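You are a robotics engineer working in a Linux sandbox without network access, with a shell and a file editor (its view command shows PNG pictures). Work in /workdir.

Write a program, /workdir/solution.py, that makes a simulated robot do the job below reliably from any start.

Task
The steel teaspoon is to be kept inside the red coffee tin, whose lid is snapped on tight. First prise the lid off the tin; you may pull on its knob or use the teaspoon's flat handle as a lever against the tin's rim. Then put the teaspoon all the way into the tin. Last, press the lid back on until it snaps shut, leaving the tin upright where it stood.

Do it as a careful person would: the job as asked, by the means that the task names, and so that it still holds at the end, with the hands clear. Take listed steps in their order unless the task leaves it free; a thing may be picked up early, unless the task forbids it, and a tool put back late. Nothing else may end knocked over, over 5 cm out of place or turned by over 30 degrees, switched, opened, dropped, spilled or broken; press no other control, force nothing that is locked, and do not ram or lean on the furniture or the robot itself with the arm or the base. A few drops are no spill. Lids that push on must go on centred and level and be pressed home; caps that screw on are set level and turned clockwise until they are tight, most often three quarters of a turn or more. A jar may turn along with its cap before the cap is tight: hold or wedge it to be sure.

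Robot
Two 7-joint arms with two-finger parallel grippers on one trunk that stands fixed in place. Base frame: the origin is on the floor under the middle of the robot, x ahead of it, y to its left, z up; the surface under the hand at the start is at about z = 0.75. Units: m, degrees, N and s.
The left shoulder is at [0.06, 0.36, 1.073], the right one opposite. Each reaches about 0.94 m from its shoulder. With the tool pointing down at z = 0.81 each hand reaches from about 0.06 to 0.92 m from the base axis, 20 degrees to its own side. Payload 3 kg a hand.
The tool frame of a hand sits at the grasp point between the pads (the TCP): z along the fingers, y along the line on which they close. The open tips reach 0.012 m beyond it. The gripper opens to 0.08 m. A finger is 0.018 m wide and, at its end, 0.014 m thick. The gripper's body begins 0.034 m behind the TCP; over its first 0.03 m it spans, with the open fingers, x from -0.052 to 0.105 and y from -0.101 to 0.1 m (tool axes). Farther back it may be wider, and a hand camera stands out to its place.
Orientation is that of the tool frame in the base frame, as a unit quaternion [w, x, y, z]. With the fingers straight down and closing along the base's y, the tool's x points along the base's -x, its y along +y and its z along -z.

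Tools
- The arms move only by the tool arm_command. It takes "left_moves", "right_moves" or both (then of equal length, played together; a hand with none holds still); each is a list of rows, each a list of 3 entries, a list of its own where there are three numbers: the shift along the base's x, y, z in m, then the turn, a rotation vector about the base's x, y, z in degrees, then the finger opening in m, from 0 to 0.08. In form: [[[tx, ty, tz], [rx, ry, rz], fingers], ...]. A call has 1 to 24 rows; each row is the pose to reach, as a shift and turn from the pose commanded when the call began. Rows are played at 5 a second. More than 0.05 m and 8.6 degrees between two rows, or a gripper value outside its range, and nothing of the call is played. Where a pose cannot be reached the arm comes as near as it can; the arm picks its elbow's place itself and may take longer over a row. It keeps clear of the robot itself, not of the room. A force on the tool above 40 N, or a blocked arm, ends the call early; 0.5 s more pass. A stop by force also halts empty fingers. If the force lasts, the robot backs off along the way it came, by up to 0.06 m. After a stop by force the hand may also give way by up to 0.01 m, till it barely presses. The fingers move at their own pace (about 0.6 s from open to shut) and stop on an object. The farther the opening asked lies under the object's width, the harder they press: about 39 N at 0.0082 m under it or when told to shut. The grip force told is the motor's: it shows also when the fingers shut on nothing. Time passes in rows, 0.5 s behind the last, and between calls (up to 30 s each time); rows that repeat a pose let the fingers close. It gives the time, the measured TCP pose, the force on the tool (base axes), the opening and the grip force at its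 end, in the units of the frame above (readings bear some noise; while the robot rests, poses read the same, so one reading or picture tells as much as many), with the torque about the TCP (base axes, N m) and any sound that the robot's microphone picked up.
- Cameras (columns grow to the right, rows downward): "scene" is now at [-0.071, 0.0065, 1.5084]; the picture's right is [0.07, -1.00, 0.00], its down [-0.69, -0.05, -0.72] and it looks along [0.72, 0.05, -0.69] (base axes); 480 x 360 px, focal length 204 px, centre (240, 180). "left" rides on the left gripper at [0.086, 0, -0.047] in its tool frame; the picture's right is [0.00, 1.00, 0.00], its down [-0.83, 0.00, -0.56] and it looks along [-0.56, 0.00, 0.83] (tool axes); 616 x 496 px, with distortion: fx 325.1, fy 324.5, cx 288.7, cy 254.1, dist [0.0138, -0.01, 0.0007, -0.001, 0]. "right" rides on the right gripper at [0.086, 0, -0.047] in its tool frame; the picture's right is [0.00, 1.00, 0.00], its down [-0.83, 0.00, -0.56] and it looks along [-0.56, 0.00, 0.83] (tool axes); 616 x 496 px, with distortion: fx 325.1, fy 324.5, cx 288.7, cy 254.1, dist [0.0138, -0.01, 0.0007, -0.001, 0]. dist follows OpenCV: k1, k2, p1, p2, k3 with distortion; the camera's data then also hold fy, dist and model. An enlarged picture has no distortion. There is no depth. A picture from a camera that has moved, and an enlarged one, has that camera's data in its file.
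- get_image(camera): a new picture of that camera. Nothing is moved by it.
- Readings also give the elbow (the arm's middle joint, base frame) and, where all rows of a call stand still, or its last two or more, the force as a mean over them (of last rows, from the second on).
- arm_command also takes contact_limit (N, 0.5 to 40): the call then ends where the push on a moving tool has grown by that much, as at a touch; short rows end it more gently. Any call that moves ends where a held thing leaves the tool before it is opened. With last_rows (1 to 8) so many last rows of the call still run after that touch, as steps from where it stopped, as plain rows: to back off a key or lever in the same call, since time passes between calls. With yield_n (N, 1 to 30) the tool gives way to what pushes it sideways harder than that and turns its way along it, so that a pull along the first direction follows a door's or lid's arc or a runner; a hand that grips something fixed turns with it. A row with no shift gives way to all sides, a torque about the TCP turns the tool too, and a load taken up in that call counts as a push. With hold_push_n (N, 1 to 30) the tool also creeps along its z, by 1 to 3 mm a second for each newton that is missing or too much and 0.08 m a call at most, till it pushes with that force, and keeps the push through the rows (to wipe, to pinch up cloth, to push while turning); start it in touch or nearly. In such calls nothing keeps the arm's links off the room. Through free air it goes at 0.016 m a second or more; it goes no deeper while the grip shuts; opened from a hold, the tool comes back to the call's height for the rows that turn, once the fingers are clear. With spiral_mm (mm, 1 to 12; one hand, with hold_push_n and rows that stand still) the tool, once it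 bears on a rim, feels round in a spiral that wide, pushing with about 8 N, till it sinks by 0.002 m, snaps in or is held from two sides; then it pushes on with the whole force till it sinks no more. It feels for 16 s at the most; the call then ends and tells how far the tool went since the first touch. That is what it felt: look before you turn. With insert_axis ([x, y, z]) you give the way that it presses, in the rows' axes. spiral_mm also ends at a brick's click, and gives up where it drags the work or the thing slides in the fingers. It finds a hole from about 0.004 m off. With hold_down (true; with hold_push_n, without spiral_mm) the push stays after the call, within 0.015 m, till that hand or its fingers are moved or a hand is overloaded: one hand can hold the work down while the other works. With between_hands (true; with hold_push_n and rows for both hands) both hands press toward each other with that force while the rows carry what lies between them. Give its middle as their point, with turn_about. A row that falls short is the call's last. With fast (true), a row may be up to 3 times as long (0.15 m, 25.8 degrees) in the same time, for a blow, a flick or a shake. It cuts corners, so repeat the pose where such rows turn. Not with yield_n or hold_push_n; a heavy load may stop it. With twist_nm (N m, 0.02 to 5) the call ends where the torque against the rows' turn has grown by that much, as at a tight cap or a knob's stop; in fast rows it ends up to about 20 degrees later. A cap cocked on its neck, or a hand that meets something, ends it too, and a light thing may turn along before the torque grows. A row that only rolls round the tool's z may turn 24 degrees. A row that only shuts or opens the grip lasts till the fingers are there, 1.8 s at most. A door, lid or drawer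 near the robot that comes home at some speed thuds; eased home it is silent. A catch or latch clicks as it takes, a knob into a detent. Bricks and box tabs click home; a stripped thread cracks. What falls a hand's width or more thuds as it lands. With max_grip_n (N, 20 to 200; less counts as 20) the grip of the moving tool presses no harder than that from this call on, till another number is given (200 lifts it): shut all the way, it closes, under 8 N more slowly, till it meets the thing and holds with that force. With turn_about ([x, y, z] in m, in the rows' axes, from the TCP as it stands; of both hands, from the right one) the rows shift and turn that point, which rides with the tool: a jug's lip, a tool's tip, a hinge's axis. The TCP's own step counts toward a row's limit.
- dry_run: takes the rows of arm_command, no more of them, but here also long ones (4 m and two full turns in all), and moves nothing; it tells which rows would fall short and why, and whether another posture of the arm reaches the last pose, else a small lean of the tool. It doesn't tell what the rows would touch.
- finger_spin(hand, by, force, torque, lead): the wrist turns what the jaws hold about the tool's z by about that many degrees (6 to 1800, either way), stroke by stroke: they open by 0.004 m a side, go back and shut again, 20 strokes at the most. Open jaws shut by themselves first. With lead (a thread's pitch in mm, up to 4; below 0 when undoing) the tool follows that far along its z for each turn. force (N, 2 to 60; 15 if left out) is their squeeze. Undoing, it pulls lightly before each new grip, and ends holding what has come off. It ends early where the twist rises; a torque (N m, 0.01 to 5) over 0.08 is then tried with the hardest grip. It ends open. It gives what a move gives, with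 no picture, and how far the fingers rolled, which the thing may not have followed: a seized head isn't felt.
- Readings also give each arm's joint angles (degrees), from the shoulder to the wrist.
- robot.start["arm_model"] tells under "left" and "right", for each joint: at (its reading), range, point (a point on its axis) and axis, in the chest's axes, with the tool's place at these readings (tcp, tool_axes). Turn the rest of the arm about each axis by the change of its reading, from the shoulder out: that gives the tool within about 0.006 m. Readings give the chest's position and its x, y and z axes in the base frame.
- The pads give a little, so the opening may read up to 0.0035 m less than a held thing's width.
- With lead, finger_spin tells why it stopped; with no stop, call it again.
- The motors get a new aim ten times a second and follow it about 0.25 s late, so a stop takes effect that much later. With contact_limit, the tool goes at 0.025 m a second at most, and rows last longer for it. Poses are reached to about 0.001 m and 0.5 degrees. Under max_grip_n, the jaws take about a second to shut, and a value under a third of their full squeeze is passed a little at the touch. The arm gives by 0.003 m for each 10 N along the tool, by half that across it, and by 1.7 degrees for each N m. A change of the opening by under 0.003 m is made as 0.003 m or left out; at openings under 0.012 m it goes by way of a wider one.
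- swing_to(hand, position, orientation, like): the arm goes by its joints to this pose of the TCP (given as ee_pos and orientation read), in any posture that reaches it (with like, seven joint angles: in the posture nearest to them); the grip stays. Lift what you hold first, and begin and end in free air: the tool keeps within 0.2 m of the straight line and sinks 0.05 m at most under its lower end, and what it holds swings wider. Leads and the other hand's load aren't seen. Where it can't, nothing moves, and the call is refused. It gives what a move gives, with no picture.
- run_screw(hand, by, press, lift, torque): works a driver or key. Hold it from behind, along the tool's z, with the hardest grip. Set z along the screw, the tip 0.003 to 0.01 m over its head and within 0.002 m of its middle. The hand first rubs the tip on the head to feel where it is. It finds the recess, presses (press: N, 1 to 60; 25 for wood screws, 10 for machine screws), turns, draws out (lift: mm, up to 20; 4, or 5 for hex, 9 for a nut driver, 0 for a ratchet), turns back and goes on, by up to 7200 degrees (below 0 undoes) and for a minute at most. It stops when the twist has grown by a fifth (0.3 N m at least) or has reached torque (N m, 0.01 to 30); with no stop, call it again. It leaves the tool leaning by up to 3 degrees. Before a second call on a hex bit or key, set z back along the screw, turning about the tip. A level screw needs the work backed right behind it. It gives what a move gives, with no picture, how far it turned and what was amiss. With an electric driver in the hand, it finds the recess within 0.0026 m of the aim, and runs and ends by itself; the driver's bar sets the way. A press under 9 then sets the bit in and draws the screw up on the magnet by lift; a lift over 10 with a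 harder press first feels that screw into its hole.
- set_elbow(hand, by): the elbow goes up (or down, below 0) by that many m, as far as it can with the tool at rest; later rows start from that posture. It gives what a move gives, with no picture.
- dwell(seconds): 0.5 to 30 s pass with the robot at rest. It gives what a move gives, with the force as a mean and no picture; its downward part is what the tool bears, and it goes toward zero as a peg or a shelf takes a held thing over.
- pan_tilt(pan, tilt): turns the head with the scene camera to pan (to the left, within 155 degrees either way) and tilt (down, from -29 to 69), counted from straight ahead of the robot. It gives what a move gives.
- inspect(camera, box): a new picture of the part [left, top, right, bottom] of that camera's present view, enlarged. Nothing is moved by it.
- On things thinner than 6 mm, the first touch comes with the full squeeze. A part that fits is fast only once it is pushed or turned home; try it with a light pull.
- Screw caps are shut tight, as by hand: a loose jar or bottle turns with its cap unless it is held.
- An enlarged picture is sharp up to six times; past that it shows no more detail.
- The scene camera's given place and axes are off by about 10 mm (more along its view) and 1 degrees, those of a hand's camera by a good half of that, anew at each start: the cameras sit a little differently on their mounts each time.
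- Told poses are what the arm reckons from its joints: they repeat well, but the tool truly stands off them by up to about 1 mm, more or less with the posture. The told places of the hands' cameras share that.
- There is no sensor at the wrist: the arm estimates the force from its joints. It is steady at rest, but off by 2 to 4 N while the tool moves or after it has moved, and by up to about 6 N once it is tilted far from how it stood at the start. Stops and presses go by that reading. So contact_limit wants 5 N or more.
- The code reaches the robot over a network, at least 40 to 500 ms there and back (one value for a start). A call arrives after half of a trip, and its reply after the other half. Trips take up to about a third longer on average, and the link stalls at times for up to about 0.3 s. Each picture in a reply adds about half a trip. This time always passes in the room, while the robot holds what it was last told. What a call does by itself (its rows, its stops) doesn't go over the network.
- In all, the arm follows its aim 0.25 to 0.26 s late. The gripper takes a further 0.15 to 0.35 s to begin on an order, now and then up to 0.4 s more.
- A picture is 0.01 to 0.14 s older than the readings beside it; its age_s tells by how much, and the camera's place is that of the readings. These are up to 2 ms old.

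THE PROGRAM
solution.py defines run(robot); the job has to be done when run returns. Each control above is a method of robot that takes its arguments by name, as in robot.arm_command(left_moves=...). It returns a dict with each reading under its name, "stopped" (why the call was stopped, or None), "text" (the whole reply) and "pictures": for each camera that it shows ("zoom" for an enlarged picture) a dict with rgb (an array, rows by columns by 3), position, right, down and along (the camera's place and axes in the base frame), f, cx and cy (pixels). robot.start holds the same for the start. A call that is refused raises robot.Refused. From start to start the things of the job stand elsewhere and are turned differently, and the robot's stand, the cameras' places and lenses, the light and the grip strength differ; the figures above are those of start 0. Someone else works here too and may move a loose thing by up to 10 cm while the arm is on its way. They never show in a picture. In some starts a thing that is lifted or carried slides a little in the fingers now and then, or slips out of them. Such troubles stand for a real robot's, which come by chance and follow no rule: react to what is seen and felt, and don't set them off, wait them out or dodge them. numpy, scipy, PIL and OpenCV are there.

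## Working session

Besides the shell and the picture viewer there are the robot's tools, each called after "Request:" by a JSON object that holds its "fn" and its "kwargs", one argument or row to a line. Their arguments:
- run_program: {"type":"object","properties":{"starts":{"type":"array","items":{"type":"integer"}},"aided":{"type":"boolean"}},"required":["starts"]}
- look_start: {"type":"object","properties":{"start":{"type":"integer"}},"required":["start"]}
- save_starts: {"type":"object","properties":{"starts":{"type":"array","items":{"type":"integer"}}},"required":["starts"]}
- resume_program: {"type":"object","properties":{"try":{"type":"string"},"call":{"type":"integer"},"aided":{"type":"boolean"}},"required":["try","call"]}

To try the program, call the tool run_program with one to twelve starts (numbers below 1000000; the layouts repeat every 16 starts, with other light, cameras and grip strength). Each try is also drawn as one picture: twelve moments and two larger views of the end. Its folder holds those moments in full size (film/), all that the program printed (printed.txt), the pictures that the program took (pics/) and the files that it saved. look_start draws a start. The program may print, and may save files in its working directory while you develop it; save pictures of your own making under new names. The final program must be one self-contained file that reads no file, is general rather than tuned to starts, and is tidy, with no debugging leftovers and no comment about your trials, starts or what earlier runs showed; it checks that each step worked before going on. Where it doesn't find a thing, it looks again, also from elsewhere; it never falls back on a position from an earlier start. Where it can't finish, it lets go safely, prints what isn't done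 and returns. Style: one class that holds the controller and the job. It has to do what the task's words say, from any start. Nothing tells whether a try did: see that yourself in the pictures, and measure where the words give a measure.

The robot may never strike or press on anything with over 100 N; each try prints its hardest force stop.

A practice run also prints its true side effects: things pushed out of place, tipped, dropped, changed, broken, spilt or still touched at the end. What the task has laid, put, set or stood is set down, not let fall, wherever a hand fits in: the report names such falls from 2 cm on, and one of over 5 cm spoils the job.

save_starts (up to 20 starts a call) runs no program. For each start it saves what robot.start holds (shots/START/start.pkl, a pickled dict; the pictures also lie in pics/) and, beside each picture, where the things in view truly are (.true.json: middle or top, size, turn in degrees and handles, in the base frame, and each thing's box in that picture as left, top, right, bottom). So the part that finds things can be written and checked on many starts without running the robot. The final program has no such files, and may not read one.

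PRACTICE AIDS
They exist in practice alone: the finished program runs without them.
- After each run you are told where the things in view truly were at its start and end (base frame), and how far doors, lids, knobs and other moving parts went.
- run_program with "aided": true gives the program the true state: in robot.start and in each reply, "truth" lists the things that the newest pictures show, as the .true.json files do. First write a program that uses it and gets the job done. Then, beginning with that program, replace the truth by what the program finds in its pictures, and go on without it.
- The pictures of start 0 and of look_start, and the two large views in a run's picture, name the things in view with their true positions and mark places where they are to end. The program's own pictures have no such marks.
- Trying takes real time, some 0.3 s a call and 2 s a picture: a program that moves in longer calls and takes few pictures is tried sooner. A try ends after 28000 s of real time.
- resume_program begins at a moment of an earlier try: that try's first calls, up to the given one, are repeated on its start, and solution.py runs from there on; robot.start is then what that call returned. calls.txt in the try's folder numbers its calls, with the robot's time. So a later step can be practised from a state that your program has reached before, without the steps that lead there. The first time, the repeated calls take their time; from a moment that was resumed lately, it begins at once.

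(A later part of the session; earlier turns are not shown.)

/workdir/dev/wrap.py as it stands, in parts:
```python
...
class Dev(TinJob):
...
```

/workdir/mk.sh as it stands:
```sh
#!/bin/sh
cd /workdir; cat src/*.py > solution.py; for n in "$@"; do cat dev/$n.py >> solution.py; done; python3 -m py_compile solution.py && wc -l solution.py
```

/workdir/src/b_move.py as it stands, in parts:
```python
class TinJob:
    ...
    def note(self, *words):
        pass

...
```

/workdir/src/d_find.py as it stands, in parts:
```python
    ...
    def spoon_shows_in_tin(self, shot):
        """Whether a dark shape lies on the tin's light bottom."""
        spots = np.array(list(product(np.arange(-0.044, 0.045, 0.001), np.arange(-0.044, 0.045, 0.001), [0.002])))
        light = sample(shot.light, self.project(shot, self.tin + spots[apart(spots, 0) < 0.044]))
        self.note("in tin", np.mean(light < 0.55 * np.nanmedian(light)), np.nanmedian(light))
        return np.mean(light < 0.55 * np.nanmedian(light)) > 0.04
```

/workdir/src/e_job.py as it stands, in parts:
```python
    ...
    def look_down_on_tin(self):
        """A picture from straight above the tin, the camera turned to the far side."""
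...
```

```bash
cd /workdir && cat src/e_job.py; cat dev/wrap.py dev/off.py
```

```text
    # ------------------------------------------------------------------ searching

    def search(self, name, spot, first, hands):
        """Look for a thing where it last was, then all over the table with either hand."""
        lookouts = [(hands[0], first)] * (first is not None)
        lookouts += [(hand, np.array([x, SIDE[hand] * y, TABLE])) for y in (0.07, 0.35) for hand in hands for x in (0.8, 0.5)]
        for hand, target in lookouts:
            spin = self.outward(hand, target)
            distance = np.clip(apart(target, SHOULDER[hand]) - 0.06, 0.38, 0.68)
            self.travel(hand, at_height(SHOULDER[hand] + distance * bearing(spin), TABLE + 0.34), attitude(spin), 0.06)
            found = spot(self.look(hand))
            if found is not None:
                return found
        found = None if self.tin is None else spot(self.look_down_on_tin())
        if found is None:
            raise RuntimeError(f"the {name} is nowhere to be seen")
        return found

    def look_down_on_tin(self):
        """A picture from straight above the tin, the camera turned to the far side."""
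        axes = attitude(self.outward(RIGHT, self.tin) + 180, -32)
        place = self.tin + 0.32 * UP - axes @ CAMERA
        while not self.reaches(RIGHT, place, axes):
            place -= 0.01 * unit(place - SHOULDER[RIGHT])
        self.travel(RIGHT, place, axes, 0.06, height=CRUISE + 0.02)
        return self.look(RIGHT)

    def find_tin(self):
        self.place_tin(self.search("tin", self.spot_tin, self.tin, (RIGHT, LEFT)))

    def place_tin(self, tin):
        self.tin = tin
        if self.shut:
            self.lid = tin + SEAT * UP, UP

    def find_lid(self):
        if not self.shut:
            self.lid = self.search("lid", self.spot_lid, self.lid[0], (RIGHT, LEFT))

    def check_tin(self, shot):
        """Bring the tin's place up to date; returns how far that moved it."""
        tin = self.spot_tin(shot)
        if tin is None:
            raise RuntimeError("the tin is not where it was")
        shift = apart(tin, self.tin)
        self.place_tin(tin)
        return shift

    def check_lid(self, shot):
        if self.shut:
            self.check_tin(shot)
        elif (lid := self.spot_lid(shot)) is not None:
            self.lid = lid
        else:
            raise RuntimeError("the lid is not where it was")

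    def check_spoon(self, shot):
        spoon = self.spot_spoon(shot)
        if spoon is None:
            raise RuntimeError("the spoon is not where it was")
        self.spoon = spoon

    # ------------------------------------------------------------------ picking up and setting down

    def approach(self, name, grasps, check):
        """Bring open fingers round a thing, looking again over it and at it, in case it has moved.

        grasps() yields (hand, place, axes, opening, way in), the best first. Returns the hand.
        """
        for _ in range(6):
            grasp = next((grasp for grasp in grasps() if self.fits(*grasp[:4], target=name)), None)
            if grasp is None:
                raise RuntimeError(f"no hand gets at the {name}")
            hand, place, axes, opening, way = grasp
            self.travel(hand, place - 0.075 * way, axes, opening)
            anchor = self.anchor(name)
            check(self.look(hand))
            shift = self.anchor(name) - anchor
            if np.abs(shift).max() > 0.012:
                continue
            place = place + shift[0]
            self.move(hand, place - 0.03 * way, axes, step=0.015)
            touched = self.move(hand, place, axes, step=0.005, touch=7)
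            anchor = self.anchor(name)
            check(self.look(hand))
            if np.abs(self.anchor(name) - anchor).max() < 0.006 and np.linalg.norm(self.pose(hand)[0] - place) < 0.004:
                return hand
            self.note("again", touched, self.anchor(name) - anchor)
            self.move(hand, place - 0.075 * way, axes, step=0.02)
        raise RuntimeError(f"the hand did not get round the {name}")

    def anchor(self, name):
        """Two points that tell how a thing lies; it is gripped at or near the first."""
        if name == "spoon":
            return self.spoon[0] + np.outer([0, 0.05], bearing(self.spoon[1]))
        return self.lid[0] + np.outer([KNOB_GRIP if self.lid[1][2] > -0.3 else 0, 0.01], self.lid[1])

    def carry(self, hand, points, level=UP):
        """Record, in the tool frame, the held thing's surface and the direction that is up when it lies."""
        place, axes = self.pose(hand)
        self.load[hand].points, self.load[hand].level = (points - place) @ axes, level @ axes

    def set_down(self, hand, near, radius=0.11):
        """Lower the held thing onto a free part of the table until it touches, and let go."""
        load = self.load[hand]
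        here, axes = self.pose(hand)
        axes = turn(turn_vector(axes @ load.level, UP)) @ axes
        depth = -(np.vstack([load.points, on_fingers(FINGERTIP, self.width(hand)).reshape(-1, 3)]) @ axes.T)[:, 2].min()
        centre = at_height(axes @ load.points.mean(0), 0)
        opening = self.width(hand) + 0.02
        for spot, spin in product(islice(self.free_spots(near, radius), 60), sorted(range(-150, 181, 30), key=abs)):
            place, turned = spot - turn(spin * UP) @ centre + depth * UP, turn(spin * UP) @ axes
            if self.fits(hand, place, turned, opening):
                break
        else:
            raise RuntimeError(f"there is no room for the {load.name}")
        self.travel(hand, place + 0.012 * UP, turned, height=TABLE + TIN_HEIGHT + depth + 0.025)
        self.move(hand, place - 0.01 * UP, turned, step=0.002, touch=6)
        self.release(hand, opening)
        self.move(hand, place + 0.07 * UP, turned, step=0.02)
        if load.name == "lid":
            self.lid = spot, UP
        else:
            self.spoon = spot, 0.0

    # ------------------------------------------------------------------ the lid

    def knob_grasps(self):
        origin, axis = self.lid
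        axis = UP if axis[2] > 0.995 else axis
        place = origin + KNOB_GRIP * axis
        least = self.lean_to_reach(RIGHT, self.tin + (SEAT + KNOB_GRIP) * UP)
        options = []
        for hand, spin, lean in product((RIGHT, LEFT), range(-165, 181, 15), {least, 0, 10, 20, 30, 40}):
            axes = turn(turn_vector(UP, axis)) @ attitude(self.outward(hand, place) + spin, lean)
            slant = angle_between(axes[:, 2], -UP)
            if slant < 56:
                cost = slant + abs(spin) / 10 + 100 * (lean < least) + 200 * (hand == LEFT)
                options.append((cost, hand, place, axes, 0.05, -axis if axis[2] > 0.7 else axes[:, 2]))
        return [option[1:] for option in sorted(options, key=lambda option: option[0])]

    def rim_grasps(self):
        origin, axis = self.lid
        options = []
        for hand, spin in product((RIGHT, LEFT), range(-165, 181, 15)):
            axes = turn(turn_vector(-UP, axis)) @ attitude(self.outward(hand, origin) + spin)
            for side in (1, -1):
                place = origin + 0.001 * axis + side * (LID_RADIUS - 0.001) * axes[:, 1]
                cost = abs(spin) / 10 + 200 * (hand == LEFT) - 500 * (place[2] - origin[2])
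                options.append((cost, hand, place, axes, 0.024, axis))
        return [option[1:] for option in sorted(options, key=lambda option: option[0])]

    def hold_lid(self, hand):
        place, axes = self.pose(hand)
        self.load[hand].lid = (self.lid[0] - place) @ axes, self.lid[1] @ axes
        self.carry(hand, lid_points(self.lid), self.lid[1])

    def follow_lid(self, hand):
        """Move the lid's pose along with the hand that holds it."""
        (place, axes), (origin, axis) = self.pose(hand), self.load[hand].lid
        self.lid = place + axes @ origin, axes @ axis

    def check_held_lid(self, hand):
        """Measure how the lid sits in the fingers. Returns the picture."""
        self.follow_lid(hand)
        shot = self.look(hand)
        self.lid = self.fit([shot], self.tin, self.lid, (30, 20, 12, 8, 5, 3, 3, 2), lid_play=0.003, lid_tilt=5)[1]
        self.hold_lid(hand)
        return shot

    def take_lid(self):
        """Pick the lid up by its knob, off the tin or off the table. Returns the hand that has it."""
        if self.lid[1][2] < -0.3:
            return self.turn_lid_over()
        hand = self.approach("lid", self.knob_grasps, self.check_lid)
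        was_shut = self.shut
        self.grip(hand, "lid", 0.014, 0.026)
        self.hold_lid(hand)
        place = self.pose(hand)[0]
        self.move(hand, place + 0.035 * UP, step=0.007)
        self.shut = False
        shot = self.check_held_lid(hand)
        if was_shut and (self.likeness(shot, "tin", self.tin + 0.035 * UP, self.lid)
                         > self.likeness(shot, "tin", self.tin, self.lid)):
            self.move(hand, place - 0.003 * UP, step=0.003, touch=7)
            self.release(hand, 0.05)
            self.shut = True
            raise RuntimeError("the tin came up with its lid")
        return hand

    def turn_lid_over(self):
        """Pinch a lid that lies on its back by the rim, and pass its knob to the other hand."""
        giver = self.approach("lid", self.rim_grasps, self.check_lid)
        taker = OTHER[giver]
        self.grip(giver, "lid", 0.0006, 0.01)
        self.hold_lid(giver)
        raise RuntimeError("todo")

    def seat_lid(self):
        """Centre the lid that the right hand holds over the tin, level it and press it down."""
        def pose_over_tin(height):
            origin, axis = self.load[RIGHT].lid
            axes = self.pose(RIGHT)[1]
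            axes = turn(turn_vector(axes @ axis, UP)) @ axes
            axes = turn((self.outward(RIGHT, self.tin) - self.posture(RIGHT, self.tin, axes)[1]) * UP) @ axes
            return self.tin + height * UP - axes @ origin, axes

        if not self.reaches(RIGHT, *pose_over_tin(TIN_HEIGHT + 0.025)):
            raise RuntimeError("the lid has to be gripped anew to reach the tin")
        self.travel(RIGHT, *pose_over_tin(TIN_HEIGHT + 0.025), height=CRUISE - 0.025)
        for _ in range(8):
            self.check_tin(self.check_held_lid(RIGHT))
            self.note("seat", (self.lid[0] - self.tin) * 1000, np.degrees(self.lid[1]))
            if apart(self.lid[0], self.tin) > 0.003 or angle_between(self.lid[1], UP) > 2 or self.lid[0][2] > TABLE + TIN_HEIGHT + 0.016:
                self.move(RIGHT, *pose_over_tin(TIN_HEIGHT + 0.012), step=0.01)
                continue
            self.move(RIGHT, *pose_over_tin(TIN_HEIGHT + 0.005), step=0.005)
            self.move(RIGHT, *pose_over_tin(SEAT - 0.008), step=0.003, touch=12)
            self.follow_lid(RIGHT)
            self.note("pressed", (self.lid[0] - self.tin) * 1000, self.shut)
            if self.shut or self.lid[0][2] < TABLE + SEAT + 0.004:
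                self.release(RIGHT, 0.05)
                return
            self.move(RIGHT, self.pose(RIGHT)[0] + 0.014 * UP, step=0.005)
        raise RuntimeError("the lid does not go on")

    def press_lid(self, force):
        """Press on the knob with the shut fingertips."""
        knob = self.tin + (SEAT + KNOB_TOP) * UP
        axes = attitude(self.outward(RIGHT, knob), self.lean_to_reach(RIGHT, knob))
        place = knob - 0.012 * axes[:, 2]
        self.move(RIGHT, self.pose(RIGHT)[0] + 0.035 * UP, step=0.015)
        self.move(RIGHT, place + 0.012 * UP, axes, step=0.015)
        self.set_fingers(RIGHT, 0.0)
        self.move(RIGHT, place - 0.014 * UP, axes, step=0.003, touch=force)
        self.note("press", (self.pose(RIGHT)[0] - place) * 1000, self.shut)
        self.move(RIGHT, place + 0.02 * UP, axes, step=0.01)

    # ------------------------------------------------------------------ the spoon

    def spoon_grasps(self):
        """First the grasps from which the left hand can pass the spoon on, then any that moves it."""
        middle, yaw = self.spoon
        options = []
        for hand, flip, along, skew in product((LEFT, RIGHT), (0, 180), (0, -0.03, -0.055), (0, 7, -7, 14, -14, 21, -21, 30, -30)):
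            sideways = bearing(self.outward(hand, middle) - 90)
            leans = [size * sideways for size in (0, 7, 14, 21)] + [size * bearing(yaw + 90) for size in (20, -20, 40, -40)]
            for lean in leans:
                axes = turn(lean) @ attitude(yaw + 180 + flip + skew)
                opening = 0.03 if abs(axes[2, 1]) < 0.1 else 0.02
                tips = on_fingers(FINGERTIP, opening).reshape(-1, 3) @ axes.T
                place = at_height(middle + along * bearing(yaw) - 0.005 * axes[:, 2], TABLE + 0.0012 - tips[:, 2].min())
                slant = np.linalg.norm(lean)
                detour = hand == RIGHT or flip or along or slant > 15
                cost = abs(skew) + 1.5 * slant - 200 * along + 200 * bool(detour)
                options.append((cost, hand, place, axes, opening, -UP))
        return [option[1:] for option in sorted(options, key=lambda option: option[0])]

    def take_spoon(self):
        """Pick the spoon up with the left hand, first laying it elsewhere if it lies awkwardly."""
        for _ in range(3):
            first = None if self.spoon is None else self.spoon[0]
            self.spoon = self.search("spoon", self.spot_spoon, first, (LEFT, RIGHT))
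            hand = self.approach("spoon", self.spoon_grasps, self.check_spoon)
            self.grip(hand, "spoon", 0.0006, 0.012)
            self.spoon_lifted = True
            place, axes = self.pose(hand)
            middle, bowl = (self.spoon[0] - place) @ axes * [1, 0, 1], unit(bearing(self.spoon[1]) @ axes * [1, 0, 1])
            self.carry(hand, spoon_points((at_height(place + axes @ middle, TABLE), heading(axes @ bowl))))
            self.spoon = None
            self.move(hand, place + 0.05 * UP, step=0.015)
            if hand == LEFT and bowl[0] > 0.95 and middle @ bowl < 0.015:
                return middle, bowl
            self.set_down(hand, SPOON_SPOT, 0.13)
        raise RuntimeError("the spoon cannot be gripped well")

    def pass_spoon(self, middle, bowl):
        """Give the spoon's handle to the right hand. Its middle and bowl are given in the left tool's frame."""
        face = np.cross(Y, bowl)
        handle, ahead = middle - (SPOON_END - HANDLE_GRIP) * bowl + 0.003 * face, unit(bowl + 0.1 * face)
        giver = attitude(-90, 45 - np.degrees(np.arcsin(bowl[2])))
        taker = np.column_stack([-X, np.cross(giver @ ahead, -X), giver @ ahead])
        here = self.pose(LEFT)[0]
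        for spot, height in product(islice(self.free_spots(SPOON_SPOT, 0.1), 60), (0.1, 0.13, 0.22)):
            place = spot + height * UP
            grasp = place + giver @ handle
            if self.fits(LEFT, place, giver, 0.04) and all(self.fits(RIGHT, grasp - back * taker[:, 2], taker, 0.05) for back in (0, 0.06)):
                break
        else:
            raise RuntimeError("there is no room to pass the spoon")
        self.note("pass", place)
        self.travel(LEFT, place, giver)
        self.spoon = spot, 90.0
        grasp = self.pose(LEFT)[0] + self.pose(LEFT)[1] @ handle
        self.travel(RIGHT, grasp - 0.06 * taker[:, 2], taker, 0.05)
        self.move(RIGHT, grasp, taker, step=0.015)
        try:
            self.grip(RIGHT, "spoon", 0.0006, 0.012)
        except RuntimeError:
            self.move(RIGHT, grasp - 0.06 * taker[:, 2], step=0.02)
            raise
        self.carry(RIGHT, grasp + np.outer([0, SPOON_REACH], taker[:, 2]))
        self.release(LEFT, 0.04)
        self.move(LEFT, place - 0.08 * giver[:, 2] + 0.02 * Y, step=0.02)
        self.rest(LEFT)

    def lower_spoon(self):
        """Lower the spoon into the tin, bowl first and leaning, and let go once it stands on the bottom."""
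        spin = self.outward(RIGHT, self.tin)
        axes = attitude(spin, 20)

        def tip_at(height, ahead=0.0):
            return self.tin + height * UP + ahead * bearing(spin) - SPOON_REACH * axes[:, 2]

        for _ in range(4):
            self.travel(RIGHT, tip_at(TIN_HEIGHT + 0.035), axes, height=tip_at(TIN_HEIGHT + 0.035)[2])
            if self.check_tin(self.look(RIGHT)) > 0.012:
                continue
            self.spoon = self.tin, spin
            if not self.move(RIGHT, tip_at(TIN_HEIGHT - 0.02), axes, step=0.01, touch=7):
                self.move(RIGHT, tip_at(0.02, 0.027), axes, step=0.01, touch=7)
            if self.pose(RIGHT)[0][2] < tip_at(0.025)[2]:
                self.move(RIGHT, tip_at(-0.004, 0.027), axes, step=0.002, touch=5)
                self.note("let go", self.pose(RIGHT)[0] - tip_at(0, 0.027))
                self.release(RIGHT, 0.014)
                return
        raise RuntimeError("the spoon does not go into the tin")

    # ------------------------------------------------------------------ the job

    def prepare(self):
        for hand in SIDE:
            self.first_shots = getattr(self, "first_shots", {})
            self.first_shots[hand] = self.develop(hand, self.robot.start["pictures"][hand])
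        for hand, first in self.first_shots.items():
            self.rest(hand)
            shots = [first, self.photograph(hand)]
            self.calibrate(shots)
            for shot in shots:
                self.survey(shot)
            if hand == LEFT:
                self.spoon = self.spot_spoon(first)

    def open_tin(self):
        self.find_tin()
        self.find_lid()
        crowded = self.spoon is not None and apart(self.lid[0], self.spoon[0]) < 0.15
        if crowded or apart(self.lid[0], self.tin) < 0.08:
            hand = self.take_lid()
            self.set_down(hand, self.lid_spot(hand))
            self.check_lid(self.look(hand))

    def lid_spot(self, hand):
        return self.tin + [-0.12, -0.2, 0] if hand == RIGHT else SPOON_SPOT - 0.15 * Y

    def stow_spoon(self):
        if self.spoon_lifted and self.spoon_shows_in_tin(self.look_down_on_tin()):
            return
        self.pass_spoon(*self.take_spoon())
        self.lower_spoon()
        if not self.spoon_shows_in_tin(self.look_down_on_tin()):
            raise RuntimeError("the spoon does not show in the tin")
        self.spoon = None

    def close_tin(self):
        self.find_tin()
        if not self.shut:
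            self.find_lid()
            if self.take_lid() == LEFT:
                self.set_down(LEFT, self.lid_spot(LEFT))
                self.take_lid()
            self.seat_lid()
            self.press_lid(15)
            if not self.shut:
                self.press_lid(28)
            if not self.shut:
                raise RuntimeError("the lid did not snap shut")
            self.find_tin()

    def withdraw(self):
        """Set down whatever is held, and take both hands out of the way."""
        for hand in sorted(SIDE, key=lambda hand: self.load[hand] is not None):
            for _ in range(3):
                try:
                    if self.load[hand]:
                        lid = self.load[hand].name == "lid"
                        self.set_down(hand, self.lid_spot(hand) if lid else SPOON_SPOT)
                    self.rest(hand)
                    break
                except RuntimeError as trouble:
                    print(f"While withdrawing: {trouble}.")

    def persist(self, step, tries=8):
        """Do a step, beginning it again after each mishap. Returns whether it got done."""
        for _ in range(tries):
            try:
                step()
                return True
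            except RuntimeError as trouble:
                print(f"Mishap: {trouble}.")
                self.withdraw()
        return False

    def run(self):
        steps = [(self.prepare, "looking round"), (self.open_tin, "taking the lid off"),
                 (self.stow_spoon, "putting the spoon in"), (self.close_tin, "pressing the lid shut")]
        while steps and self.persist(steps[0][0]):
            steps.pop(0)
        self.withdraw()
        print("Not done: " + ", ".join(name for _, name in steps) + "." if steps else "The spoon is in the shut tin.")


def run(robot):
    TinJob(robot).run()


# ---- development wrapper
import builtins, pickle, traceback, time as _time
np.set_printoptions(precision=4, suppress=True, linewidth=170)
_log = open('log.txt', 'w')
def _say(*a): builtins.print(*a, file=_log, flush=True)
class Dev(TinJob):
    def __init__(s, robot):
        super().__init__(robot); s.truth = {}; s.n = 0; s.calls = 0; s.depth = 0; s.take(robot.start)
    def take(s, rep):
        t = rep.get('truth')
        if t:
            if isinstance(t, dict): t = t.get('things', t)
            if isinstance(t, dict): t = [o for v in t.values() for o in (v['things'] if isinstance(v, dict) else v)]
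            for o in t: s.truth[o['name']] = o
    def note(s, *w): _say('   ' * s.depth + '  .', *[np.round(x, 4) if isinstance(x, (float, np.floating)) else x for x in w])
    def call(s, tool, **kw):
        rep = super().call(tool, **kw); s.take(rep); s.calls += 1
        extra = [l for l in rep['text'].split('\n') if l.startswith(('heard', 'stopped')) and 'None' not in l or 'out of reach' in l]
        if extra: s.note(f'#{s.calls}', ' | '.join(extra)[:150])
        return rep
    def develop(s, hand, pic):
        sh = super().develop(hand, pic); s.n += 1
        cv2.imwrite(f's{s.n:03d}.png', pic['rgb'][..., ::-1])
        pickle.dump(dict(cam=hand, pic={k: v for k, v in pic.items() if k != 'rgb'}, read={k: v for k, v in s.reading.items() if k not in ('pictures', 'arm_model')}, truth=dict(s.truth),
                         state={k: getattr(s, k) for k in ('mount', 'table_colour', 'tin', 'lid', 'spoon', 'shut')}), open(f's{s.n:03d}.pkl', 'wb'))
        T = ' '.join(f"{n[-3:]}{o['centre']}/{o['yaw']:.0f}/{o['tilt']}" for n, o in s.truth.items() if n in ('red coffee tin', 'coffee tin lid', 'teaspoon'))
        s.note(f'shot {s.n} {hand} #{s.calls}', s.pose(hand)[0], T)
        return sh
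def _trace(name):
    def f(s, *a, **k):
        _say('   ' * s.depth + f"{name} t={s.reading['clock']:.0f} #{s.calls}", *[x for x in a if isinstance(x, (str, float, int))]); s.depth += 1
        try: return getattr(TinJob, name)(s, *a, **k)
        except RuntimeError as e:
            if not getattr(e, 'told', 0): e.told = 1; s.note('!!!', e, *[(h, s.pose(h)[0], s.width(h)) for h in SIDE])
            raise
        finally:
            s.depth -= 1
            if name == 'grip': s.note('width', s.width(a[0]))
    setattr(Dev, name, f)
for _n in 'prepare open_tin stow_spoon close_tin withdraw search approach set_down take_lid turn_lid_over seat_lid press_lid take_spoon pass_spoon lower_spoon grip'.split(): _trace(_n)
def run(robot):
    job = Dev(robot); t = _time.process_time()
    try: job.run()
    except Exception: builtins.print(traceback.format_exc()); _say(traceback.format_exc())
    builtins.print(f"t={job.reading['clock']:.0f} calls={job.calls} shots={job.n} cpu={_time.process_time() - t:.0f}")
"offline helpers"
import sys, pickle, json, glob, time
import numpy as np, cv2
np.set_printoptions(precision=4, suppress=True, linewidth=170)
from scipy.spatial.transform import Rotation as Rot
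def build():
    fs = sorted(glob.glob('/workdir/src/*.py')); src = ''
    for f in fs:
        t = open(f).read()
        if f.endswith('c_vision.py') and 'class ' not in src: src += 'class TinJob:\n'
        src += t
    import types; m = types.ModuleType('sol'); exec(compile(src, 'sol', 'exec'), m.__dict__); return m
M = build()
class Off(M.TinJob):
    def __init__(s):
        s.mount = {'left': np.zeros(6), 'right': np.zeros(6)}; s.reading = None; s.tin = None; s.lid = None; s.shut = True; s.views = []; s.table_colour = {}
    def pose(s, h):
        q = s.reading[h + '_orientation']; return np.array(s.reading[h + '_ee_pos']), Rot.from_quat([q[1], q[2], q[3], q[0]]).as_matrix()
    def note(s, *a): s.noted = a
    def develop(s, h, pic):
        sh = super().develop(h, pic); sh.rgb = pic['rgb']; return sh
    def width(s, h): return s.reading[h + '_grip_width']
    def rec(s, f):
        r = pickle.load(open(f, 'rb')); s.reading = r['read']; sh = s.develop(r['cam'], r['pic']); sh.truth = r['truth']; return sh
    def start(s, n, h):
        S = pickle.load(open(f'/workdir/shots/{n}/start.pkl', 'rb')); s.reading = S; sh = s.develop(h, S['pictures'][h])
        sh.truth = {o['name']: o for o in json.load(open(f'/workdir/shots/{n}/pics/000_scene.true.json'))['things']}; return sh
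def bgr(sh): return sh.rgb[..., ::-1].clip(0, 255).astype(np.uint8).copy()
def dots(im, uv, col=(0, 255, 0)):
    for u in uv.reshape(-1, 2):
        if np.abs(u).max() < 3000: cv2.circle(im, (int(round(u[0])), int(round(u[1]))), 1, col, -1)
def mont(ims, cols, w=None, out='/workdir/my/m.png'):
    if w: ims = [cv2.resize(i, (w, int(i.shape[0] * w / i.shape[1])), interpolation=cv2.INTER_AREA) for i in ims]
    ims = list(ims)
    while len(ims) % cols: ims.append(np.zeros_like(ims[0]))
    cv2.imwrite(out, np.vstack([np.hstack(ims[i:i + cols]) for i in range(0, len(ims), cols)]))
```

```bash
cd /workdir && ls runs/011_start7 runs/011_start7/film; ls runs; cat runs/011_start7/printed.txt
```

```text
runs/011_start7:
calls.txt
film
film.png
log.txt
pics
printed.txt
s001.pkl
s001.png
s002.pkl
s002.png
s003.pkl
s003.png
s004.pkl
s004.png
s005.pkl
s005.png
s006.pkl
s006.png
s007.pkl
s007.png
s008.pkl
s008.png
s009.pkl
s009.png
s010.pkl
s010.png
s011.pkl
s011.png
s012.pkl
s012.png
s013.pkl
s013.png
s014.pkl
s014.png
s015.pkl
s015.png
s016.pkl
s016.png
s017.pkl
s017.png
s018.pkl
s018.png
s019.pkl
s019.png
s020.pkl
s020.png
s021.pkl
s021.png
s022.pkl
s022.png
s023.pkl
s023.png
solution.py

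runs/011_start7/film:
00_0s.png
01_14s.png
02_26s.png
03_39s.png
04_52s.png
05_64s.png
06_72s.png
07_86s.png
08_101s.png
09_116s.png
10_130s.png
11_143s.png
002_start7
003_start5
004_start7
005_start7
006_start7
007_start7
008_start7
009_start0
009_start1
009_start12
009_start13
009_start3
009_start5
009_start8
009_start9
010_start11
010_start12
010_start15
010_start7
011_start7
The spoon is in the shut tin.
t=143 calls=87 shots=23 cpu=6
```

View /workdir/runs/011_start7/film.png

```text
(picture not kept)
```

View /workdir/runs/011_start7/s015.png

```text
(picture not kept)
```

```bash
cd /workdir && cat > dev/empty.py <<'EOF'
_stow = Dev.stow_spoon
def _stow2(s):
    if not s.spoon_lifted:
        s.note('EMPTY'); s.spoon_shows_in_tin(s.look_down_on_tin())
    return _stow(s)
Dev.stow_spoon = _stow2
EOF
./mk.sh wrap empty
```

```text
1090 solution.py
```

Request:
{"fn": "run_program", "kwargs": {
  "starts": [16,17,18,19,20,21,22,24],
  "aided": true
}}

```text
start 16: the program ran to its end; ended at 162 s after 93 calls; force stops 0; side effects: none; picture: runs/012_start16/film.png
truly, at the start (base frame, m): red coffee tin middle [0.844, -0.033, 0.817], turned -160.0 degrees; teaspoon middle [0.803, 0.192, 0.757], turned 145.0 degrees
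truly, at the end (base frame, m): red coffee tin middle [0.844, -0.033, 0.817], turned -160.0 degrees; teaspoon middle [0.844, -0.033, 0.806], turned 149.0 degrees
truly, parts that move: gas knob turns from 0 (shut) to 120 (open) degrees: 0 at the start, 0 to 0 on the way, 0 at the end; igniter button slides from 0 (shut) to 4 (open) mm: -0 at the start, -0 to -0 on the way, -0 at the end
The spoon is in the shut tin.
t=162 calls=93 shots=23 cpu=5

start 17: the program ran to its end; ended at 166 s after 92 calls; force stops 0; side effects: none; picture: runs/012_start17/film.png
truly, at the start (base frame, m): red coffee tin middle [0.849, -0.125, 0.817], turned -160.0 degrees; teaspoon middle [0.579, -0.048, 0.757], turned 84.0 degrees
truly, at the end (base frame, m): red coffee tin middle [0.849, -0.125, 0.817], turned -160.0 degrees; teaspoon middle [0.849, -0.125, 0.806], turned 72.0 degrees
truly, parts that move: gas knob turns from 0 (shut) to 120 (open) degrees: 0 at the start, 0 to 0 on the way, 0 at the end; igniter button slides from 0 (shut) to 4 (open) mm: -0 at the start, -0 to -0 on the way, -0 at the end
The spoon is in the shut tin.
t=166 calls=92 shots=23 cpu=5

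start 18: the program ran to its end; ended at 339 s after 157 calls; force stops 0; side effects: none; picture: runs/012_start18/film.png
truly, at the start (base frame, m): red coffee tin middle [0.77, -0.003, 0.817], turned 33.0 degrees; teaspoon middle [0.559, 0.118, 0.757], turned 122.0 degrees; coffee tin lid middle [0.77, -0.003, 0.893], turned 33.0 degrees
truly, at the end (base frame, m): red coffee tin middle [0.77, -0.003, 0.817], turned 33.0 degrees; teaspoon middle [0.559, 0.118, 0.757], turned 122.0 degrees; coffee tin lid middle [0.66, -0.201, 0.772], turned 33.0 degrees
Mishap: the spoon is not where it was.
Mishap: the spoon is not where it was.
Mishap: the spoon is not where it was.
Mishap: the spoon is not where it was.
Mishap: the spoon is not where it was.
Mishap: the spoon is not where it was.
Mishap: the spoon is not where it was.
Mishap: the spoon is not where it was.
Not done: putting the spoon in, pressing the lid shut.
t=339 calls=157 shots=41 cpu=10

start 19: the program ran to its end; ended at 184 s after 107 calls; force stops 0; side effects: none; picture: runs/012_start19/film.png
truly, at the start (base frame, m): red coffee tin middle [0.687, -0.034, 0.817], turned 179.0 degrees; teaspoon middle [0.638, 0.092, 0.757], turned -22.0 degrees; coffee tin lid middle [0.687, -0.034, 0.893], turned 179.0 degrees
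truly, at the end (base frame, m): red coffee tin middle [0.687, -0.034, 0.817], turned 179.0 degrees; teaspoon middle [0.682, -0.042, 0.814], turned 43.0 degrees; coffee tin lid middle [0.687, -0.034, 0.893], turned -170.0 degrees
Mishap: the tin came up with its lid.
The spoon is in the shut tin.
t=184 calls=107 shots=27 cpu=6

start 20: the program ran to its end; ended at 125 s after 76 calls; force stops 0; side effects: none; picture: runs/012_start20/film.png
truly, at the start (base frame, m): red coffee tin middle [0.776, -0.119, 0.817], turned 176.0 degrees; teaspoon middle [0.591, 0.087, 0.757], turned 78.0 degrees
truly, at the end (base frame, m): red coffee tin middle [0.776, -0.119, 0.817], turned 175.0 degrees; teaspoon middle [0.583, 0.053, 0.757], turned 77.0 degrees; coffee tin lid middle [0.776, -0.119, 0.892], turned -170.0 degrees
truly, parts that move: gas knob turns from 0 (shut) to 120 (open) degrees: 0 at the start, 0 to 0 on the way, 0 at the end; igniter button slides from 0 (shut) to 4 (open) mm: -0 at the start, -0 to -0 on the way, -0 at the end
Mishap: the spoon slipped out of the left hand.
While withdrawing: the left arm was stopped.
The spoon is in the shut tin.
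t=125 calls=76 shots=22 cpu=4

start 21: the program ran to its end; ended at 207 s after 109 calls; force stops 0; side effects: none; picture: runs/012_start21/film.png
truly, at the start (base frame, m): red coffee tin middle [0.857, -0.034, 0.817], turned -65.0 degrees; teaspoon middle [0.558, 0.044, 0.757], turned -100.0 degrees; coffee tin lid middle [0.857, -0.034, 0.893], turned -65.0 degrees; mug middle [0.85, 0.35, 0.797], turned -160.0 degrees
truly, at the end (base frame, m): red coffee tin middle [0.857, -0.034, 0.817], turned -65.0 degrees; teaspoon middle [0.849, -0.04, 0.814], turned 34.0 degrees
truly, parts that move: gas knob turns from 0 (shut) to 120 (open) degrees: 0 at the start, 0 to 0 on the way, 0 at the end; igniter button slides from 0 (shut) to 4 (open) mm: -0 at the start, -0 to -0 on the way, -0 at the end
Mishap: the spoon is not where it was.
The spoon is in the shut tin.
t=207 calls=109 shots=27 cpu=6

start 22: the program ran to its end; ended at 152 s after 92 calls; force stops 0; side effects: none; picture: runs/012_start22/film.png
truly, at the start (base frame, m): red coffee tin middle [0.821, -0.022, 0.817], turned 67.0 degrees; teaspoon middle [0.544, 0.136, 0.757], turned 51.0 degrees; coffee tin lid middle [0.821, -0.022, 0.893], turned 67.0 degrees
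truly, at the end (base frame, m): red coffee tin middle [0.821, -0.022, 0.817], turned 67.0 degrees; teaspoon middle [0.819, -0.02, 0.808], turned 40.0 degrees
truly, parts that move: gas knob turns from 0 (shut) to 120 (open) degrees: 0 at the start, 0 to 0 on the way, 0 at the end; igniter button slides from 0 (shut) to 4 (open) mm: -0 at the start, -0 to -0 on the way, -0 at the end
The spoon is in the shut tin.
t=152 calls=92 shots=23 cpu=5

start 24: the program ran to its end; ended at 187 s after 94 calls; force stops 0; side effects: none; picture: runs/012_start24/film.png
truly, at the start (base frame, m): red coffee tin middle [0.795, -0.126, 0.817], turned 171.0 degrees; teaspoon middle [0.759, 0.201, 0.757], turned -53.0 degrees; coffee tin lid middle [0.795, -0.126, 0.893], turned 171.0 degrees
truly, at the end (base frame, m): red coffee tin middle [0.795, -0.127, 0.817], turned 171.0 degrees; teaspoon middle [0.794, -0.127, 0.804], turned 17.0 degrees
truly, parts that move: gas knob turns from 0 (shut) to 120 (open) degrees: 0 at the start, 0 to 0 on the way, 0 at the end; igniter button slides from 0 (shut) to 4 (open) mm: -0 at the start, -0 to -0 on the way, -0 at the end
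The spoon is in the shut tin.
t=186 calls=94 shots=23 cpu=5
```

```bash
cd /workdir; grep -h -A2 "EMPTY" runs/012_*/log.txt | grep "in tin"; echo; grep "in tin" runs/012_*/log.txt; echo; sed -n 1,75p runs/012_start18/log.txt | cut -c1-200
```

```text
  . in tin 0.0089 1.5889
  . in tin 0.1288 1.5659
  . in tin 0.1009 1.2559
  . in tin 0.1036 1.255
  . in tin 0.0991 1.2607
  . in tin 0.1024 1.2919
  . in tin 0.1006 1.2212
  . in tin 0.0972 1.2726
  . in tin 0.1013 1.2973
  . in tin 0.096 1.3049
  . in tin 0.113 1.3054
  . in tin 0.2057 1.2824
  . in tin 0.0 1.4595
  . in tin 0.0 1.5065
  . in tin 0.0168 1.3785
  . in tin 0.0948 1.4649

runs/012_start16/log.txt:  . in tin 0.0089 1.5889
runs/012_start16/log.txt:     . in tin 0.1638 1.3628
runs/012_start17/log.txt:  . in tin 0.1288 1.5659
runs/012_start17/log.txt:     . in tin 0.26 1.4669
runs/012_start18/log.txt:  . in tin 0.1009 1.2559
runs/012_start18/log.txt:  . in tin 0.1036 1.255
runs/012_start18/log.txt:  . in tin 0.0991 1.2607
runs/012_start18/log.txt:  . in tin 0.1024 1.2919
runs/012_start18/log.txt:  . in tin 0.1006 1.2212
runs/012_start18/log.txt:  . in tin 0.0972 1.2726
runs/012_start18/log.txt:  . in tin 0.1013 1.2973
runs/012_start18/log.txt:  . in tin 0.096 1.3049
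runs/012_start19/log.txt:  . in tin 0.113 1.3054
runs/012_start19/log.txt:     . in tin 0.1902 1.3338
runs/012_start20/log.txt:  . in tin 0.2057 1.2824
runs/012_start20/log.txt:     . in tin 0.2062 1.192
runs/012_start21/log.txt:  . in tin 0.0 1.4595
runs/012_start21/log.txt:  . in tin 0.0 1.5065
runs/012_start21/log.txt:     . in tin 0.07 1.4338
runs/012_start22/log.txt:  . in tin 0.0168 1.3785
runs/012_start22/log.txt:     . in tin 0.141 1.3779
runs/012_start24/log.txt:  . in tin 0.0948 1.4649
runs/012_start24/log.txt:     . in tin 0.2595 1.3863

prepare t=0 #0
     . shot 1 left #0 [0.6134 0.2746 1.1353] tin[0.77, -0.003, 0.817]/33/0 oon[0.559, 0.118, 0.757]/122/0 lid[0.77, -0.003, 0.893]/33/0
     . shot 2 right #0 [ 0.4849 -0.2286  1.1377] tin[0.77, -0.003, 0.817]/33/0 oon[0.559, 0.118, 0.757]/122/0 lid[0.77, -0.003, 0.893]/33/0
     . shot 3 left #2 [0.4815 0.3603 1.123 ] tin[0.77, -0.003, 0.817]/33/0 oon[0.559, 0.118, 0.757]/122/0 lid[0.77, -0.003, 0.893]/33/0
     . spoon 0.9759 [np.float64(0.58), np.float64(0.58), np.float64(0.96), np.float64(0.98), np.float64(0.98)]
     . shot 4 right #4 [ 0.4798 -0.3605  1.123 ] tin[0.77, -0.003, 0.817]/33/0 oon[0.559, 0.118, 0.757]/122/0 lid[0.77, -0.003, 0.893]/33/0
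open_tin t=4 #4
   search t=4 #4 tin
        . shot 5 right #6 [ 0.6928 -0.1107  1.0894] tin[0.77, -0.003, 0.817]/33/0 oon[0.559, 0.118, 0.757]/122/0 lid[0.77, -0.003, 0.893]/33/0
        . tin [ 0.7713 -0.001   0.75  ] 0.9179
   take_lid t=8 #6
      approach t=8 #6 lid
           . shot 6 right #8 [ 0.7716 -0.0018  0.9882] tin[0.77, -0.003, 0.817]/33/0 oon[0.559, 0.118, 0.757]/122/0 lid[0.77, -0.003, 0.893]/33/0
           . shot 7 right #11 [ 0.7715 -0.0024  0.913 ] tin[0.77, -0.003, 0.817]/33/0 oon[0.559, 0.118, 0.757]/122/0 lid[0.77, -0.003, 0.893]/33/0
      grip t=14 #11 right lid 0.014 0.026
           . #12 heard: pop
        . width 0.0196
        . shot 8 right #14 [ 0.772  -0.0028  0.9483] tin[0.77, -0.003, 0.817]/33/0 oon[0.559, 0.118, 0.757]/122/0 lid[0.77, -0.004, 0.928]/33/0
   set_down t=18 #14 right
        . #17 stopped in row 8 (right hand): the force on the tool changed by as much as was asked; the commanded pose now lies on the row's line, as far along as t
     . shot 9 right #20 [ 0.6599 -0.2005  0.8611] tin[0.77, -0.003, 0.817]/33/0 oon[0.559, 0.118, 0.757]/122/0 lid[0.66, -0.201, 0.772]/33/0
     . lid (array([ 0.6608, -0.1996,  0.7504]), array([-0.0185, -0.0091,  0.9998])) 0.8781
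  . EMPTY
  . shot 10 right #25 [ 0.7283 -0.0234  0.985 ] tin[0.77, -0.003, 0.817]/33/0 oon[0.559, 0.118, 0.757]/122/0 lid[0.66, -0.201, 0.772]/33/0
  . in tin 0.1009 1.2559
stow_spoon t=38 #25
   take_spoon t=38 #25
      search t=38 #25 spoon
           . shot 11 left #29 [0.504  0.1459 1.0906] tin[0.77, -0.003, 0.817]/33/0 oon[0.559, 0.118, 0.757]/122/0 lid[0.66, -0.201, 0.772]/33/0
           . spoon 0.9416 [np.float64(0.56), np.float64(0.56), np.float64(0.94), np.float64(0.94), np.float64(0.94)]
      approach t=49 #29 spoon
           . shot 12 right #33 [0.5773 0.0952 0.8381] tin[0.77, -0.003, 0.817]/33/0 oon[0.559, 0.118, 0.757]/122/0 lid[0.66, -0.201, 0.772]/33/0
           . spoon 0.9662 [np.float64(0.57), np.float64(0.7), np.float64(0.97), np.float64(0.97), np.float64(0.97)]
           . shot 13 right #36 [0.5743 0.0967 0.7632] tin[0.77, -0.003, 0.817]/33/0 oon[0.559, 0.118, 0.757]/122/0 lid[0.66, -0.201, 0.772]/33/0
           . spoon 0.6517 [np.float64(0.41), np.float64(0.49), np.float64(0.65), np.float64(0.65), np.float64(0.65)]
           . !!! the spoon is not where it was ('left', array([0.4805, 0.3592, 1.1224]), 0.0399) ('right', array([0.5743, 0.0967, 0.7632]), 0.0294)
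withdraw t=62 #36
  . EMPTY
  . shot 14 right #42 [ 0.7273 -0.0242  0.9844] tin[0.77, -0.003, 0.817]/33/0 oon[0.559, 0.118, 0.757]/122/0 lid[0.66, -0.201, 0.772]/33/0
  . in tin 0.1036 1.255
stow_spoon t=78 #42
   take_spoon t=78 #42
      search t=78 #42 spoon
           . shot 15 left #46 [0.5027 0.1484 1.0902] tin[0.77, -0.003, 0.817]/33/0 oon[0.559, 0.118, 0.757]/122/0 lid[0.66, -0.201, 0.772]/33/0
           . spoon 0.9405 [np.float64(0.5), np.float64(0.57), np.float64(0.94), np.float64(0.94), np.float64(0.94)]
      approach t=88 #46 spoon
           . shot 16 right #50 [0.5777 0.0942 0.8388] tin[0.77, -0.003, 0.817]/33/0 oon[0.559, 0.118, 0.757]/122/0 lid[0.66, -0.201, 0.772]/33/0
           . spoon 0.9754 [np.float64(0.58), np.float64(0.7), np.float64(0.97), np.float64(0.98), np.float64(0.98)]
           . shot 17 right #53 [0.5756 0.0949 0.7628] tin[0.77, -0.003, 0.817]/33/0 oon[0.559, 0.118, 0.757]/122/0 lid[0.66, -0.201, 0.772]/33/0
           . spoon 0.6739 [np.float64(0.44), np.float64(0.47), np.float64(0.67), np.float64(0.67), np.float64(0.67)]
           . !!! the spoon is not where it was ('left', array([0.481 , 0.3584, 1.1232]), 0.0399) ('right', array([0.5756, 0.0949, 0.7628]), 0.0294)
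withdraw t=102 #53
  . EMPTY
  . shot 18 right #59 [ 0.7279 -0.0248  0.9841] tin[0.77, -0.003, 0.817]/33/0 oon[0.559, 0.118, 0.757]/122/0 lid[0.66, -0.201, 0.772]/33/0
  . in tin 0.0991 1.2607
stow_spoon t=117 #59
   take_spoon t=117 #59
      search t=117 #59 spoon
           . shot 19 left #63 [0.5032 0.1478 1.0898] tin[0.77, -0.003, 0.817]/33/0 oon[0.559, 0.118, 0.757]/122/0 lid[0.66, -0.201, 0.772]/33/0
           . spoon 0.9394 [np.float64(0.5), np.float64(0.56), np.float64(0.56), np.float64(0.94), np.float64(0.94)]
      approach t=127 #63 spoon
           . shot 20 right #67 [0.5776 0.094  0.8381] tin[0.77, -0.003, 0.817]/33/0 oon[0.559, 0.118, 0.757]/122/0 lid[0.66, -0.201, 0.772]/33/0
           . spoon 0.9719 [np.float64(0.51), np.float64(0.58), np.float64(0.9), np.float64(0.97), np.float64(0.97)]
           . shot 21 right #70 [0.5752 0.0957 0.7627] tin[0.77, -0.003, 0.817]/33/0 oon[0.559, 0.118, 0.757]/122/0 lid[0.66, -0.201, 0.772]/33/0
           . spoon 0.6652 [np.float64(0.47), np.float64(0.66), np.float64(0.66), np.float64(0.66), np.float64(0.67)]
           . !!! the spoon is not where it was ('left', array([0.4802, 0.3582, 1.1227]), 0.0399) ('right', array([0.5752, 0.0957, 0.7627]), 0.0294)
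withdraw t=140 #70
  . EMPTY
  . shot 22 right #76 [ 0.7283 -0.0238  0.9849] tin[0.77, -0.003, 0.817]/33/0 oon[0.559, 0.118, 0.757]/122/0 lid[0.66, -0.201, 0.772]/33/0
  . in tin 0.1024 1.2919
stow_spoon t=155 #76
   take_spoon t=155 #76
      search t=155 #76 spoon
           . shot 23 left #80 [0.5041 0.1463 1.0901] tin[0.77, -0.003, 0.817]/33/0 oon[0.559, 0.118, 0.757]/122/0 lid[0.66, -0.201, 0.772]/33/0
           . spoon 0.9439 [np.float64(0.51), np.float64(0.56), np.float64(0.94), np.float64(0.94), np.float64(0.94)]
```

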